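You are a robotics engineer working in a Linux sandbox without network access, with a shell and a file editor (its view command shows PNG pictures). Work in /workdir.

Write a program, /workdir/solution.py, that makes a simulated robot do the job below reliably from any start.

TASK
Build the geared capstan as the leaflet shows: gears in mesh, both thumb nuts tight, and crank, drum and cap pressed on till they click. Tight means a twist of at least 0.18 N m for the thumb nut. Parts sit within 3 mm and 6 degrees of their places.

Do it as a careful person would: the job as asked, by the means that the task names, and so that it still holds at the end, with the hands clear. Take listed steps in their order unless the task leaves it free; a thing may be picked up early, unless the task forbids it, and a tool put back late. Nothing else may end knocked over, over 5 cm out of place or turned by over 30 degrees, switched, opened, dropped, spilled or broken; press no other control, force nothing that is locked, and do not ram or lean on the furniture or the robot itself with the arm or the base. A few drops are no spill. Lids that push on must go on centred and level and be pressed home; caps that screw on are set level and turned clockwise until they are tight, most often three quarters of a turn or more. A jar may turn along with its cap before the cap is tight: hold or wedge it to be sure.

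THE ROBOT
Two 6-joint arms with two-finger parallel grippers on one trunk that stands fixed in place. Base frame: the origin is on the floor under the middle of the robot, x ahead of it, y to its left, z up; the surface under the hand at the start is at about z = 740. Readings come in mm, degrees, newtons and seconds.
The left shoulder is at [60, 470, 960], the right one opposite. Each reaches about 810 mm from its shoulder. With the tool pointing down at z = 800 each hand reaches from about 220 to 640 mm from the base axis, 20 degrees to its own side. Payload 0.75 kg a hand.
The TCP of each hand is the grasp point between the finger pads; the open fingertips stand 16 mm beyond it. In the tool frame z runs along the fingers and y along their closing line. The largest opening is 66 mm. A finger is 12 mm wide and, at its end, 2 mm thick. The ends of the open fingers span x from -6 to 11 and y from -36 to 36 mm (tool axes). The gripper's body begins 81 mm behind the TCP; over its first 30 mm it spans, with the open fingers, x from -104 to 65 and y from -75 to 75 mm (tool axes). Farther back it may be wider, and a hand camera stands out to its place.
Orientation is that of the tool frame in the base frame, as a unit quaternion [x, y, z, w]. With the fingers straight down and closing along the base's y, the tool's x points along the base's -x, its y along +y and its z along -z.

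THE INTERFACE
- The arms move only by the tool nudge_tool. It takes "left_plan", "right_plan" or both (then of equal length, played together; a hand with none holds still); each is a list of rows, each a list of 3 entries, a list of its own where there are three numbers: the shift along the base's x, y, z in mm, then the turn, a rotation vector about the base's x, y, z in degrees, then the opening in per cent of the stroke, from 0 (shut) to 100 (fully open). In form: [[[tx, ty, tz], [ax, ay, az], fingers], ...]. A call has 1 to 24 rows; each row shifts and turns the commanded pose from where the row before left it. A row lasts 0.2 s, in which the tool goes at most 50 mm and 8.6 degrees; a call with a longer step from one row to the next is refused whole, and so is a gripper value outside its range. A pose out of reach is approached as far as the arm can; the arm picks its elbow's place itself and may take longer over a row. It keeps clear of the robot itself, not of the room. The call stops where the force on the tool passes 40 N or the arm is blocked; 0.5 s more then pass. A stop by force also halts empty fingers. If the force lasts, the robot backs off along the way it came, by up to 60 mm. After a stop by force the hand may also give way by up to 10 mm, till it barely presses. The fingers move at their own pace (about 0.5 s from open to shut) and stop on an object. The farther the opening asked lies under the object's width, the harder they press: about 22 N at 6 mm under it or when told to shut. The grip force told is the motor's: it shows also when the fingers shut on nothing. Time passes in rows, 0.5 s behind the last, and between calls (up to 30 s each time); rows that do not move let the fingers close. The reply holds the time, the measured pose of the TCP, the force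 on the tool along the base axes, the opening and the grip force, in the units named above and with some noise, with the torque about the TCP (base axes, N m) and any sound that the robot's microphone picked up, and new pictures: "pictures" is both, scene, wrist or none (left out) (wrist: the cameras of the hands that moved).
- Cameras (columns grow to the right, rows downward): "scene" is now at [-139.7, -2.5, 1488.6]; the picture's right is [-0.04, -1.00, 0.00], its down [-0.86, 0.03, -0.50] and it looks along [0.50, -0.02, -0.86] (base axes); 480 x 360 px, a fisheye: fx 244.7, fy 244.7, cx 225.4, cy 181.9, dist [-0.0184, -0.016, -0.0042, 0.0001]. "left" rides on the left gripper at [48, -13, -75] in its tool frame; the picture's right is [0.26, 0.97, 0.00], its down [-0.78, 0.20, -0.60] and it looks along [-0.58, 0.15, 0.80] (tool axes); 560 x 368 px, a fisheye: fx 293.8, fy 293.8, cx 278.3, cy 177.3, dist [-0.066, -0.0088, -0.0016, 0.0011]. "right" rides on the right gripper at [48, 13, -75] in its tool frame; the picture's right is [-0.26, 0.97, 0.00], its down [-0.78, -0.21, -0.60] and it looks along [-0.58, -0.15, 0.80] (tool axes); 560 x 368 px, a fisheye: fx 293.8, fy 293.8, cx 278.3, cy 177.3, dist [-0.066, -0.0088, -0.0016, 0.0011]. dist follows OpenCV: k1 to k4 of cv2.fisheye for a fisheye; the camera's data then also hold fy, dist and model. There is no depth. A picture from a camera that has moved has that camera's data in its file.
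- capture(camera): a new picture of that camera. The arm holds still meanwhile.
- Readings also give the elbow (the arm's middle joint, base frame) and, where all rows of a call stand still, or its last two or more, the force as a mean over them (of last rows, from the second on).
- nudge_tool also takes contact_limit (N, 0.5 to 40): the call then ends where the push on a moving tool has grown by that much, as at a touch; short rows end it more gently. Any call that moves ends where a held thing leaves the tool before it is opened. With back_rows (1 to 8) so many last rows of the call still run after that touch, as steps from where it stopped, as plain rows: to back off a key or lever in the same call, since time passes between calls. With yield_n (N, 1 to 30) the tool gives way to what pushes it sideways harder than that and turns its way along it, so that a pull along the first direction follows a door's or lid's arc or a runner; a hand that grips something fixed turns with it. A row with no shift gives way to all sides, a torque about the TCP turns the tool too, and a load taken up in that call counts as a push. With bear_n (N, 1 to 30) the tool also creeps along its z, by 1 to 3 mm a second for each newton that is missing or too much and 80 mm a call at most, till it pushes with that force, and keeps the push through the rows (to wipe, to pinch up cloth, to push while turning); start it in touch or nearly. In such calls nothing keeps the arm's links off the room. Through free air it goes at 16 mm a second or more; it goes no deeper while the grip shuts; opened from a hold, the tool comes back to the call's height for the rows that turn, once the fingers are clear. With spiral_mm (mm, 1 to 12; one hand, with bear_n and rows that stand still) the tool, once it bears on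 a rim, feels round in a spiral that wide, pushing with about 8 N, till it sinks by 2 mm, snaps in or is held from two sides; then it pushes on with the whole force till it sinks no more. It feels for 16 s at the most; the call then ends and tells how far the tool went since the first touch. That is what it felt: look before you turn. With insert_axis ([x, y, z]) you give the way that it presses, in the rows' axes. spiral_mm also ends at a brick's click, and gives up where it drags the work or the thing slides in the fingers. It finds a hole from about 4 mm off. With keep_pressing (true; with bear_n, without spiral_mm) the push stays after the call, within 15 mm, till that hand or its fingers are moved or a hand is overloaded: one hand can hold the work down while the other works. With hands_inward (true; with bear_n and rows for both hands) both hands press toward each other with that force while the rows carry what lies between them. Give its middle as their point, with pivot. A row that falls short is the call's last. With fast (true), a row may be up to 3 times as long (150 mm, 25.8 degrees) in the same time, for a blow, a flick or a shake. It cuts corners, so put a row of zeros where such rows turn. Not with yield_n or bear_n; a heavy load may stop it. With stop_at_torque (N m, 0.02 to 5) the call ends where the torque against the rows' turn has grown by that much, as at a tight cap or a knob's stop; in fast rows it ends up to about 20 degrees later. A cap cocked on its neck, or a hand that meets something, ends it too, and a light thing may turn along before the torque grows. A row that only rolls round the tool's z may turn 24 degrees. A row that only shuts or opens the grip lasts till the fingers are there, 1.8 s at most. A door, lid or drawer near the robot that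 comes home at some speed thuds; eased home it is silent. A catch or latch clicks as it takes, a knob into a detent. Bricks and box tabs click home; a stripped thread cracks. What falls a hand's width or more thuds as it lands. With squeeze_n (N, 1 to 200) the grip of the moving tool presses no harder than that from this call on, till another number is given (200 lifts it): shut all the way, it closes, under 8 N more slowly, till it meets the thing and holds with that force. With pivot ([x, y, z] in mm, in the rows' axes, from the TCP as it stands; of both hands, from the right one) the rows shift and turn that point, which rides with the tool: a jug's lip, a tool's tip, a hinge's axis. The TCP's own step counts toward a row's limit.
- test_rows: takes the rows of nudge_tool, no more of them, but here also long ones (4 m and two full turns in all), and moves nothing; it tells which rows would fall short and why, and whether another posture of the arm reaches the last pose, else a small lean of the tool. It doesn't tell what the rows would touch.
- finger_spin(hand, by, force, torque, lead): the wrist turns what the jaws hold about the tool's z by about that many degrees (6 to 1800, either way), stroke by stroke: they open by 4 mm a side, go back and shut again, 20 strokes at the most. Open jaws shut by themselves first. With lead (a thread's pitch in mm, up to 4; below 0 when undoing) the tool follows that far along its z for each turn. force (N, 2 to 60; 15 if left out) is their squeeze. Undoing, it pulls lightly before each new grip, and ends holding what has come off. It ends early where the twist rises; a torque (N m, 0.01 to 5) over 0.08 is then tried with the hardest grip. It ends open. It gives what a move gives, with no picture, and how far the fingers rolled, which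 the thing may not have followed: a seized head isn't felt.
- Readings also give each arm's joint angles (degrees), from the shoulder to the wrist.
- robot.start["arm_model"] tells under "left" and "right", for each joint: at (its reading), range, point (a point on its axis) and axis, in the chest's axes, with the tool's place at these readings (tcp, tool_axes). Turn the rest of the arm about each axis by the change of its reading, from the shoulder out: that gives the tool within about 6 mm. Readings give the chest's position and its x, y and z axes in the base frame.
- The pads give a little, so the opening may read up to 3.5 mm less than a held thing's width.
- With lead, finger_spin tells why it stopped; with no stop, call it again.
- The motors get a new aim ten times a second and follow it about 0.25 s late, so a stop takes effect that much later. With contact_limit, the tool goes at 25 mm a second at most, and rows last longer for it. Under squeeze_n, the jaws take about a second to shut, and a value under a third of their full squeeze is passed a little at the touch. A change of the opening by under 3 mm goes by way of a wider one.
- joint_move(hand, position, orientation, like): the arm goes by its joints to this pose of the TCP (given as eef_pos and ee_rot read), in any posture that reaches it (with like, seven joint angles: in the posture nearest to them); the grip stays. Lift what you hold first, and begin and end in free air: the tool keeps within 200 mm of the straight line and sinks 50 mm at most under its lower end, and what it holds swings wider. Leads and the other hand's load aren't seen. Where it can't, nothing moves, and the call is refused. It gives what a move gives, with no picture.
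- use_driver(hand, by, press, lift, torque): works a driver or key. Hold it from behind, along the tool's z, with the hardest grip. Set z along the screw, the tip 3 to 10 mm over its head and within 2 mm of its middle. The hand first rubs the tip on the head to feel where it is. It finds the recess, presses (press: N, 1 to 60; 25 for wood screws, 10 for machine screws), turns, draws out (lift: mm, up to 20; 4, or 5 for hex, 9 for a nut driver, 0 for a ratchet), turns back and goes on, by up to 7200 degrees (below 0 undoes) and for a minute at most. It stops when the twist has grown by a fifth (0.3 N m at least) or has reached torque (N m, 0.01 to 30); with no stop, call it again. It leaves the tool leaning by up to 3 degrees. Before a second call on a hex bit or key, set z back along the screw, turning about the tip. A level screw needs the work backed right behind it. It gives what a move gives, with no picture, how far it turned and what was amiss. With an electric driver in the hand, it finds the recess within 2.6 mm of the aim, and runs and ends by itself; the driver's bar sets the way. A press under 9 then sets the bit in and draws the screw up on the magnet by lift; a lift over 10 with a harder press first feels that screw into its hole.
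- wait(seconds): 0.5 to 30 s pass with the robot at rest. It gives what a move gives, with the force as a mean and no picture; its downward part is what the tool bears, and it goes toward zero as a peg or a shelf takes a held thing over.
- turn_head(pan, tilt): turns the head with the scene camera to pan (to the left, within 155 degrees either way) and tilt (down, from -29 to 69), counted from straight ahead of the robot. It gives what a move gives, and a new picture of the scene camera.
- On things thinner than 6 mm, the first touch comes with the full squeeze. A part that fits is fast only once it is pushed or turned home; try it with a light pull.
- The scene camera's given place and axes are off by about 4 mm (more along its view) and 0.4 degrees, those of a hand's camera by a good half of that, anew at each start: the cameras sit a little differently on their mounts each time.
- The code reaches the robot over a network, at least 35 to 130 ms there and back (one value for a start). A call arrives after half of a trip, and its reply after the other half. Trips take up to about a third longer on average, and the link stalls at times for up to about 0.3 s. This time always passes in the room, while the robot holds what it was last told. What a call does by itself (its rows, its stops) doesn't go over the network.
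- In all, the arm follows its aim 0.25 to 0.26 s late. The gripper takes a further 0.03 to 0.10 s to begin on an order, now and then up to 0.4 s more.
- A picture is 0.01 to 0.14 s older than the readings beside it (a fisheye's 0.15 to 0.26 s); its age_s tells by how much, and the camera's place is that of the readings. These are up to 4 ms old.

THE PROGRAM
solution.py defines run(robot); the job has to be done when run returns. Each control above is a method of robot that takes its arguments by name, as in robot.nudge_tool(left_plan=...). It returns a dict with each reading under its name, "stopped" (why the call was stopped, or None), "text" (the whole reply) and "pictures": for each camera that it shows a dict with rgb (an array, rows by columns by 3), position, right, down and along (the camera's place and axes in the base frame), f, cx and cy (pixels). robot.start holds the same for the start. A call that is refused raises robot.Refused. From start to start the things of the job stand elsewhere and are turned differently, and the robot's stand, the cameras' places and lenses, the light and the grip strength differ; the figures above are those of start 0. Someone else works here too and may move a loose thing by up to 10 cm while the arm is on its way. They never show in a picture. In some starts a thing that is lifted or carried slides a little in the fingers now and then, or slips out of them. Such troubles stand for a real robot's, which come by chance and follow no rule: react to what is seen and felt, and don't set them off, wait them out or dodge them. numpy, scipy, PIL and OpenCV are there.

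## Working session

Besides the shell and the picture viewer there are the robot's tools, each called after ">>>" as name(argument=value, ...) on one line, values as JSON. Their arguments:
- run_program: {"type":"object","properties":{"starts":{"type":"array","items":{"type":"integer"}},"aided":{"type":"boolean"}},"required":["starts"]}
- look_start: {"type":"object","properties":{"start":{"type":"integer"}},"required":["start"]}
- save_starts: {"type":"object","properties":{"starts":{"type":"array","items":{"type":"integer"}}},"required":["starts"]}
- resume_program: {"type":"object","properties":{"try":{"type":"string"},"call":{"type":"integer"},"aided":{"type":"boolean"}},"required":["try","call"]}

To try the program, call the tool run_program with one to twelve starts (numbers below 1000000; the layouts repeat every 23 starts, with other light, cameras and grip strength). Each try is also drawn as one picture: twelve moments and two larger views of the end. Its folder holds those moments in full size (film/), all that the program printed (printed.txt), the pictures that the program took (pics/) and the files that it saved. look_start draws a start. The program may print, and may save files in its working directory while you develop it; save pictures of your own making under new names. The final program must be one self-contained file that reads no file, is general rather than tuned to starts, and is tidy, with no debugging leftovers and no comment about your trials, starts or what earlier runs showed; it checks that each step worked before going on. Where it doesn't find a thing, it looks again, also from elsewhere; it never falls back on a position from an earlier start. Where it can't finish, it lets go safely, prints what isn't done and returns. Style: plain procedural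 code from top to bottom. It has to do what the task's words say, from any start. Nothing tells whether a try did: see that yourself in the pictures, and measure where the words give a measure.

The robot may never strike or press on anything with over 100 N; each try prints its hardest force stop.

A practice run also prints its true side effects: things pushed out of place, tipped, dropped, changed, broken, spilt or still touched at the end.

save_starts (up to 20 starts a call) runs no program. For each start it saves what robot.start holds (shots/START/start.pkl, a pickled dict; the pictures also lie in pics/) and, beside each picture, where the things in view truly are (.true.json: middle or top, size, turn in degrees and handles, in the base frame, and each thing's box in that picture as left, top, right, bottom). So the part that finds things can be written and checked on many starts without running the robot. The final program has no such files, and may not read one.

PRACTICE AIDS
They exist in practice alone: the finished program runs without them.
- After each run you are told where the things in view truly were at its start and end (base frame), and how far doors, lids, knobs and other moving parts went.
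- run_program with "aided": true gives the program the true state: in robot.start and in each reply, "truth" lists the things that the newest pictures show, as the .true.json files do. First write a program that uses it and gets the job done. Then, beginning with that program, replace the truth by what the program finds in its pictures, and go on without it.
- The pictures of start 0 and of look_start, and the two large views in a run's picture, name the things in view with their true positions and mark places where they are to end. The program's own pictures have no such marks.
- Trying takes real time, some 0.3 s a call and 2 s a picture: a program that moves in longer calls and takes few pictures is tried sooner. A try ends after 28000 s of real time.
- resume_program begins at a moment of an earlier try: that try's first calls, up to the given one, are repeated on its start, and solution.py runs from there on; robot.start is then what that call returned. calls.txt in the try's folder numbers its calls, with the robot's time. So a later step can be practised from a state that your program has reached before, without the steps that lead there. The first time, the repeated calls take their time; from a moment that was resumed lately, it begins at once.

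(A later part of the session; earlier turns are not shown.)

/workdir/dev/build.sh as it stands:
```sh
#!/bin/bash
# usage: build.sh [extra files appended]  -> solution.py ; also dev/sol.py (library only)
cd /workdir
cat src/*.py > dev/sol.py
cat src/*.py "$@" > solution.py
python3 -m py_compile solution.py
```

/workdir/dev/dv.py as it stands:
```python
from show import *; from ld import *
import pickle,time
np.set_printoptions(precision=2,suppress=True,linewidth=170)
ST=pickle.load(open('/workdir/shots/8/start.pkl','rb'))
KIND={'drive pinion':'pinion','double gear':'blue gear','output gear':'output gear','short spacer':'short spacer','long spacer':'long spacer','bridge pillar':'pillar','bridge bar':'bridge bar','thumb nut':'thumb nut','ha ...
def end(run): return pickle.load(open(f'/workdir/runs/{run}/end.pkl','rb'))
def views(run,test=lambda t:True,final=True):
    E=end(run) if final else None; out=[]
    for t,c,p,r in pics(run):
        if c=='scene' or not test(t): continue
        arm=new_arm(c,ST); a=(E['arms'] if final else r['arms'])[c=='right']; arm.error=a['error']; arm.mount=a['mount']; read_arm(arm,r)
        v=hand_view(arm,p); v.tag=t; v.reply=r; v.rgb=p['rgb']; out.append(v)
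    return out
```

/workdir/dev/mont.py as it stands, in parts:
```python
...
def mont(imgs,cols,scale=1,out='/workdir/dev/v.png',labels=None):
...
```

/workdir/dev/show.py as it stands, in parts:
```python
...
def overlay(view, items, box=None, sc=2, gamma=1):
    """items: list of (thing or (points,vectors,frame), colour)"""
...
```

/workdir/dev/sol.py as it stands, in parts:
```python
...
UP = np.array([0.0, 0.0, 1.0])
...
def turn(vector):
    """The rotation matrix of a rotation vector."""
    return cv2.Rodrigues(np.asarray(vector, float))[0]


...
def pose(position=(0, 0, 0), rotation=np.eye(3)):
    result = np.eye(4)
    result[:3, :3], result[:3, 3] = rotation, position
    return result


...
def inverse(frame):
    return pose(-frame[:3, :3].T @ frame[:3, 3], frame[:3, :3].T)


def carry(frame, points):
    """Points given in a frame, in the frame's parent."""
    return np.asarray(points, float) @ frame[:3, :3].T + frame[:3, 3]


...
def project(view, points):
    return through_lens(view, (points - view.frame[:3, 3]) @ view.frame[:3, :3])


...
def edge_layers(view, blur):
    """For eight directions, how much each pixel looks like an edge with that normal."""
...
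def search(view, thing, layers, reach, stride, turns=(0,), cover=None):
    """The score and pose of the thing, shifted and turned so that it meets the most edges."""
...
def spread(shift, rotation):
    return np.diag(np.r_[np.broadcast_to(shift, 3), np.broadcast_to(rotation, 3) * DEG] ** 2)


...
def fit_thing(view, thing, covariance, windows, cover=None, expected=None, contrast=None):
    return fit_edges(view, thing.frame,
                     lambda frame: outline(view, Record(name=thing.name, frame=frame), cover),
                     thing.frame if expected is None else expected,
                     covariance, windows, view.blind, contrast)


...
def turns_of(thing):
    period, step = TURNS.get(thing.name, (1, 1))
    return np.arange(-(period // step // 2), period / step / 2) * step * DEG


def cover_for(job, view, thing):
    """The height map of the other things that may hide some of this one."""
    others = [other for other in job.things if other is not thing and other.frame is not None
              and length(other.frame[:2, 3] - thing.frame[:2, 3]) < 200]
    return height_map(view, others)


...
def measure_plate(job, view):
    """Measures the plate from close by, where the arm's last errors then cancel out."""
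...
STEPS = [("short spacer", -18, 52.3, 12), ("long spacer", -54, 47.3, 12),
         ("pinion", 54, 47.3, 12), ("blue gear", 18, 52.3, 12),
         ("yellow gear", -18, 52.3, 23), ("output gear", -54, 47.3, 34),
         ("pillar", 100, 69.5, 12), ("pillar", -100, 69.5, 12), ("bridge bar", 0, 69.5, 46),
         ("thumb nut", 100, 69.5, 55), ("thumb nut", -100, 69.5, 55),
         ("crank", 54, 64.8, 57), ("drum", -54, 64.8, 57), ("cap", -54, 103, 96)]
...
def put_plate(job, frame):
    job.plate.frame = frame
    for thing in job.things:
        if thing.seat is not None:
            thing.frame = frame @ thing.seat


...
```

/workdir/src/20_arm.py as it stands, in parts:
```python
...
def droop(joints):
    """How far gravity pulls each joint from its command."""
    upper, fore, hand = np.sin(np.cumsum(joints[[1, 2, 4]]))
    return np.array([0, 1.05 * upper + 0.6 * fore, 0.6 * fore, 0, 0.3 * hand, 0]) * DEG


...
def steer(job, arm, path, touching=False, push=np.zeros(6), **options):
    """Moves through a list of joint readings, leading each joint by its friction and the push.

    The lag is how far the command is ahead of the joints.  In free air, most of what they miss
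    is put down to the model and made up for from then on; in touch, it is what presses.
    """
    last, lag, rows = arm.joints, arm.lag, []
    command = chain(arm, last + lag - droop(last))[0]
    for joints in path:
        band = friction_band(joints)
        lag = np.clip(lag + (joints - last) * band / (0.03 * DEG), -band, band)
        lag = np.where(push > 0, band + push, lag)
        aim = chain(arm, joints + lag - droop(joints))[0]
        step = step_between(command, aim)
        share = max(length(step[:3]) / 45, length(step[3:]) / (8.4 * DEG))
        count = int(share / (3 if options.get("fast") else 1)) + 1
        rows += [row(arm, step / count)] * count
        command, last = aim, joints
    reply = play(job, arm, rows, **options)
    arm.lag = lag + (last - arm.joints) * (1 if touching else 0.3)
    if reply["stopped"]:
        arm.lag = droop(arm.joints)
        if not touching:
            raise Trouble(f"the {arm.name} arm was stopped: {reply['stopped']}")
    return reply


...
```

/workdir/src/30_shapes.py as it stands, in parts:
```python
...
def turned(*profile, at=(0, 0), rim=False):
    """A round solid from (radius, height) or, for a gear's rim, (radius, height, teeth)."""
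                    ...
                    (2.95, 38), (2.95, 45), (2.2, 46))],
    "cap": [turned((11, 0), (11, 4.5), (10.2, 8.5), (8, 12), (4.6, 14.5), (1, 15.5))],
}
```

```bash
cd /workdir; python3 - <<'E'
import re
def sub(path, a, b):
    s=open(path).read(); assert s.count(a)==1,(path,a,s.count(a)); open(path,'w').write(s.replace(a,b))
sub('src/30_shapes.py','turned((11, 0), (11, 4.5), (10.2, 8.5), (8, 12), (4.6, 14.5), (1, 15.5))','turned((11, 0), (11, 10), (10.2, 11.6), (7.8, 13.9), (4.4, 15.3), (1, 15.8))')
sub('src/20_arm.py','arm.lag = droop(arm.joints)\n','arm.lag = np.zeros(6)\n')
E
dev/build.sh dev/x_common.py dev/x_full.py; cd dev; cat > seat1.py <<'E'
from dv import *
import sys
def job_at(v):
    things=[Record(name=n,frame=f,seat=s) for n,f,s in v.reply['things']]
    return Record(things=things,plate=things[0],leaflet=things[1],parts=things[2:],arms=[v.arm])
def on_pin(job,view,part,y,seat,tip):
    cover, layers = cover_for(job, view, part), edge_layers(view, 1)
    best=None
    for heights in ([seat], np.arange(seat, tip, 2.5)):
        frame=max((search(view, Record(name=part.name, frame=job.plate.frame @ pose((0, y, h), turn(np.pi*UP*0))), layers, 1, 1, turns_of(part), cover) for h in heights), key=lambda r:r[0])[1]
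        expected=job.plate.frame@pose((0,y,(inverse(job.plate.frame)@frame)[2,3]),(inverse(job.plate.frame)@frame)[:3,:3])
        fit=fit_thing(view,Record(name=part.name,frame=frame),spread((0.6,0.6,3),(0.7,0.7,4)),(3,2,1.5),cover,expected)
        yield fit
ims=[];lab=[]
for run in sys.argv[1:]:
    V=views(run,lambda t:t!='ready',final=False); done=0
    for i,v in enumerate(V):
        job=job_at(v); n=sum(p.seat is not None for p in job.parts)
        if n>done and v.arm.name=='left':
            done=n
            prev=job_at(V[i-1])
            part=[p for p,q in zip(job.parts,prev.parts) if p.seat is not None and q.seat is None][0]
            pf=measure_plate(job,v); put_plate(job,pf.frame)
            st=STEPS[n-1]; y=part.seat[1,3]
            t=time.time(); fits=list(on_pin(job,v,part,y,st[3],st[2]))
            out=[(round(f.found,2),round(f.extent),(inverse(job.plate.frame)@f.frame)[:3,3]-[0,y,st[3]]) for f in fits]
            neg=''
            if n<len(STEPS):
                nx=STEPS[n]; g=Record(name=nx[0],frame=job.plate.frame@pose((0,nx[1],nx[3])))
                neg=[(nx[0],round(f.found,2),round(f.extent)) for f in on_pin(job,v,g,nx[1],nx[3],nx[2])]
            print(run[-2:],v.reply['n'],part.name,'plate',round(pf.found,2),out,'NEG',neg)
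            ims.append(overlay(v,[(Record(name=part.name,frame=fits[0].frame),(0,255,0))],(project(v,carry(part.frame,[0,0,8])),90),1.5)); lab.append(f"{run[-2:]} {part.name}")
mont(ims[:28],7,labels=lab,scale=0.85)
E
python3 seat1.py 023_start34 023_start29 023_start24 023_start26
```

```text
34 103 short spacer plate 0.88 [(np.float64(0.77), 143, array([-0.43,  0.22,  0.25])), (np.float64(0.77), 143, array([-0.43,  0.22,  0.25]))] NEG [('long spacer', np.float64(0.03), 174), ('long spacer', np.float64(0.16), 256)]
34 126 long spacer plate 0.88 [(np.float64(0.92), 165, array([-0.29,  0.16,  0.26])), (np.float64(0.93), 175, array([-0.32,  0.27,  0.62]))] NEG [('pinion', 0.0, 0), ('pinion', 0.0, 0)]
34 150 pinion plate 0.95 [(np.float64(0.84), 356, array([-0.26,  0.36,  1.27])), (np.float64(0.84), 358, array([-0.29,  0.47,  1.72]))] NEG [('blue gear', np.float64(0.03), 400), ('blue gear', np.float64(0.11), 542)]
34 189 blue gear plate 0.89 [(np.float64(0.63), 705, array([-0.19, -0.21,  0.58])), (np.float64(0.63), 705, array([-0.19, -0.21,  0.58]))] NEG [('yellow gear', np.float64(0.07), 623), ('yellow gear', np.float64(0.1), 793)]
34 228 yellow gear plate 0.92 [(np.float64(0.66), 755, array([-0.12,  0.31,  0.46])), (np.float64(0.66), 755, array([-0.12,  0.31,  0.46]))] NEG [('output gear', np.float64(0.04), 481), ('output gear', np.float64(0.12), 596)]
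34 268 output gear plate 0.92 [(np.float64(0.73), 601, array([-0.19,  0.13,  0.48])), (np.float64(0.73), 601, array([-0.19,  0.13,  0.48]))] NEG [('pillar', 0.0, 0), ('pillar', 0.0, 0)]
34 292 pillar plate 0.77 [(np.float64(0.99), 153, array([-0.34,  0.7 , -0.  ])), (np.float64(0.99), 153, array([-0.34,  0.7 , -0.  ]))] NEG [('pillar', np.float64(0.4), 18), ('pillar', np.float64(0.34), 94)]
34 318 pillar plate 0.94 [(np.float64(1.0), 152, array([-0.35,  0.28,  0.51])), (np.float64(1.0), 153, array([-0.38,  0.39,  0.85]))] NEG [('bridge bar', np.float64(0.16), 569), ('bridge bar', np.float64(0.2), 732)]
34 339 bridge bar plate 0.95 [(np.float64(0.97), 737, array([-0.41,  0.33, -0.65])), (np.float64(0.97), 737, array([-0.41,  0.33, -0.65]))] NEG [('thumb nut', 0.0, 0), ('thumb nut', 0.0, 0)]
34 494 thumb nut plate 0.95 [(np.float64(0.85), 206, array([ 0.22,  0.77, -0.75])), (np.float64(0.85), 206, array([ 0.22,  0.77, -0.75]))] NEG [('thumb nut', 0.0, 0), ('thumb nut', 0.0, 0)]
34 649 thumb nut plate 0.96 [(np.float64(0.96), 210, array([-0.07, -0.15,  0.38])), (np.float64(0.96), 210, array([-0.07, -0.15,  0.38]))] NEG [('crank', 0.0, 0), ('crank', 0.0, 0)]
34 693 crank plate 0.99 [(np.float64(0.98), 368, array([-0.39,  0.76,  0.57])), (np.float64(0.98), 368, array([-0.39,  0.76,  0.57]))] NEG [('drum', np.float64(0.21), 308), ('drum', np.float64(0.21), 308)]
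34 730 drum plate 0.99 [(np.float64(0.9), 423, array([-0.25, -0.34,  0.98])), (np.float64(0.9), 423, array([-0.25, -0.34,  0.98]))] NEG [('cap', np.float64(0.15), 189), ('cap', np.float64(0.16), 190)]
34 754 cap plate 0.99 [(np.float64(0.87), 161, array([-0.3 , -0.26,  1.63])), (np.float64(0.88), 162, array([-0.32, -0.16,  1.89]))] NEG 
29 106 short spacer plate 0.91 [(np.float64(0.96), 152, array([-0.22,  0.23, -0.1 ])), (np.float64(0.96), 152, array([-0.22,  0.23, -0.1 ]))] NEG [('long spacer', np.float64(0.02), 173), ('long spacer', np.float64(0.15), 258)]
29 131 long spacer plate 0.89 [(np.float64(0.98), 176, array([-0.11,  0.29,  0.97])), (np.float64(0.98), 176, array([-0.11,  0.29,  0.97]))] NEG [('pinion', 0.0, 0), ('pinion', 0.0, 0)]
29 154 pinion plate 0.88 [(np.float64(0.82), 374, array([0.16, 0.2 , 1.7 ])), (np.float64(0.82), 374, array([0.16, 0.2 , 1.7 ]))] NEG [('blue gear', np.float64(0.04), 439), ('blue gear', np.float64(0.08), 576)]
29 179 blue gear plate 0.89 [(np.float64(0.64), 731, array([0.16, 0.34, 0.35])), (np.float64(0.64), 731, array([0.16, 0.34, 0.35]))] NEG [('yellow gear', np.float64(0.07), 697), ('yellow gear', np.float64(0.09), 864)]
29 219 yellow gear plate 0.92 [(np.float64(0.68), 765, array([-0.26,  0.33,  0.52])), (np.float64(0.68), 768, array([-0.28,  0.35,  0.59]))] NEG [('output gear', np.float64(0.07), 536), ('output gear', np.float64(0.14), 661)]
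29 262 output gear plate 0.91 [(np.float64(0.74), 591, array([-0.12,  0.36,  0.73])), (np.float64(0.75), 592, array([-0.14,  0.4 ,  0.87]))] NEG [('pillar', 0.0, 0), ('pillar', 0.0, 0)]
29 282 pillar plate 0.88 [(np.float64(0.96), 158, array([-0.23,  0.87, -0.14])), (np.float64(0.96), 158, array([-0.23,  0.87, -0.14]))] NEG [('pillar', np.float64(0.29), 18), ('pillar', np.float64(0.48), 94)]
29 325 pillar plate 0.98 [(np.float64(0.96), 152, array([-0.19,  0.17,  0.81])), (np.float64(0.96), 152, array([-0.19,  0.17,  0.81]))] NEG [('bridge bar', np.float64(0.14), 534), ('bridge bar', np.float64(0.19), 623)]
29 348 bridge bar plate 0.99 [(np.float64(0.98), 746, array([-0.35,  0.33, -0.87])), (np.float64(0.98), 746, array([-0.35,  0.33, -0.87]))] NEG [('thumb nut', 0.0, 0), ('thumb nut', 0.0, 0)]
29 475 thumb nut plate 0.99 [(np.float64(0.8), 215, array([ 0.31,  0.56, -0.61])), (np.float64(0.8), 215, array([ 0.31,  0.56, -0.61]))] NEG [('thumb nut', 0.0, 0), ('thumb nut', 0.0, 0)]
29 669 thumb nut plate 0.99 [(np.float64(0.97), 210, array([-0.13, -0.54, -0.57])), (np.float64(0.97), 210, array([-0.13, -0.54, -0.57]))] NEG [('crank', 0.0, 0), ('crank', 0.0, 0)]
29 705 crank plate 1.0 [(np.float64(0.93), 361, array([-0.05,  0.35,  0.82])), (np.float64(0.93), 361, array([-0.05,  0.35,  0.82]))] NEG [('drum', np.float64(0.12), 324), ('drum', np.float64(0.19), 323)]
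29 745 drum plate 0.99 [(np.float64(0.93), 424, array([-0.12, -0.13,  1.15])), (np.float64(0.93), 424, array([-0.12, -0.13,  1.15]))] NEG [('cap', np.float64(0.1), 189), ('cap', np.float64(0.1), 189)]
24 98 short spacer plate 0.88 [(np.float64(0.83), 147, array([-0.19,  0.35,  0.01])), (np.float64(0.84), 149, array([-0.22,  0.5 ,  0.45]))] NEG [('long spacer', np.float64(0.01), 166), ('long spacer', np.float64(0.12), 250)]
24 117 long spacer plate 0.9 [(np.float64(0.9), 169, array([-0.31,  0.32,  0.32])), (np.float64(0.9), 169, array([-0.31,  0.32,  0.32]))] NEG [('pinion', 0.0, 0), ('pinion', 0.0, 0)]
24 139 pinion plate 0.93 [(np.float64(0.86), 372, array([-0.16, -0.  ,  0.59])), (np.float64(0.86), 372, array([-0.16, -0.  ,  0.59]))] NEG [('blue gear', np.float64(0.04), 353), ('blue gear', np.float64(0.13), 456)]
24 178 blue gear plate 0.92 [(np.float64(0.62), 658, array([-0.17,  0.14,  0.27])), (np.float64(0.66), 642, array([-0.19,  0.17,  0.39]))] NEG [('yellow gear', np.float64(0.05), 579), ('yellow gear', np.float64(0.1), 704)]
24 221 yellow gear plate 0.92 [(np.float64(0.66), 765, array([-0.33,  0.37,  0.43])), (np.float64(0.66), 765, array([-0.34,  0.39,  0.49]))] NEG [('output gear', np.float64(0.08), 521), ('output gear', np.float64(0.16), 625)]
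24 258 output gear plate 0.94 [(np.float64(0.79), 584, array([-0.11,  0.03,  0.37])), (np.float64(0.79), 584, array([-0.11,  0.03,  0.37]))] NEG [('pillar', 0.0, 0), ('pillar', 0.0, 0)]
24 282 pillar plate 0.85 [(np.float64(0.98), 152, array([-0.33,  0.42,  0.58])), (np.float64(0.98), 152, array([-0.33,  0.42,  0.58]))] NEG [('pillar', np.float64(0.46), 17), ('pillar', np.float64(0.4), 75)]
24 307 pillar plate 0.95 [(np.float64(1.0), 145, array([-0.2 ,  0.21,  0.16])), (np.float64(1.0), 145, array([-0.2 ,  0.21,  0.16]))] NEG [('bridge bar', np.float64(0.08), 621), ('bridge bar', np.float64(0.14), 718)]
24 329 bridge bar plate 0.95 [(np.float64(0.95), 978, array([-0.45,  0.58, -0.94])), (np.float64(0.95), 978, array([-0.45,  0.58, -0.94]))] NEG [('thumb nut', 0.0, 0), ('thumb nut', 0.0, 0)]
24 486 thumb nut plate 0.93 [(np.float64(0.62), 210, array([ 0.23,  0.29, -0.55])), (np.float64(0.62), 210, array([ 0.23,  0.29, -0.55]))] NEG [('thumb nut', 0.0, 0), ('thumb nut', 0.0, 0)]
26 97 short spacer plate 0.82 [(np.float64(0.94), 142, array([-0.36,  0.31,  0.39])), (np.float64(0.94), 142, array([-0.36,  0.31,  0.39]))] NEG [('long spacer', np.float64(0.0), 166), ('long spacer', np.float64(0.14), 246)]
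26 120 long spacer plate 0.85 [(np.float64(0.97), 178, array([-0.26,  0.31,  1.07])), (np.float64(0.97), 178, array([-0.26,  0.31,  1.07]))] NEG [('pinion', 0.0, 0), ('pinion', 0.0, 0)]
26 151 pinion plate 0.91 [(np.float64(0.8), 338, array([-0.1 , -0.1 ,  1.31])), (np.float64(0.8), 335, array([-0.11, -0.01,  1.65]))] NEG [('blue gear', np.float64(0.03), 393), ('blue gear', np.float64(0.09), 520)]
26 174 blue gear plate 0.93 [(np.float64(0.64), 660, array([-0.25,  0.09,  0.4 ])), (np.float64(0.64), 660, array([-0.25,  0.09,  0.4 ]))] NEG [('yellow gear', np.float64(0.09), 580), ('yellow gear', np.float64(0.08), 700)]
26 211 yellow gear plate 0.9 [(np.float64(0.63), 722, array([-0.19, -0.15,  0.15])), (np.float64(0.63), 722, array([-0.19, -0.15,  0.15]))] NEG [('output gear', np.float64(0.08), 447), ('output gear', np.float64(0.12), 562)]
26 256 output gear plate 0.93 [(np.float64(0.75), 564, array([-0.1 ,  0.04,  0.27])), (np.float64(0.75), 564, array([-0.1 ,  0.04,  0.27]))] NEG [('pillar', 0.0, 0), ('pillar', 0.0, 0)]
26 278 pillar plate 0.81 [(np.float64(0.99), 143, array([-0.3 ,  0.38,  0.03])), (np.float64(0.99), 143, array([-0.3 ,  0.38,  0.03]))] NEG [('pillar', np.float64(0.21), 24), ('pillar', np.float64(0.54), 49)]
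26 305 pillar plate 0.96 [(np.float64(1.0), 130, array([-0.26,  0.04,  0.35])), (np.float64(1.0), 130, array([-0.26,  0.04,  0.35]))] NEG [('bridge bar', np.float64(0.14), 559), ('bridge bar', np.float64(0.31), 485)]
26 326 bridge bar plate 0.96 [(np.float64(0.99), 677, array([-0.62,  0.04, -0.43])), (np.float64(0.99), 677, array([-0.62,  0.04, -0.43]))] NEG [('thumb nut', 0.0, 0), ('thumb nut', 0.0, 0)]
```

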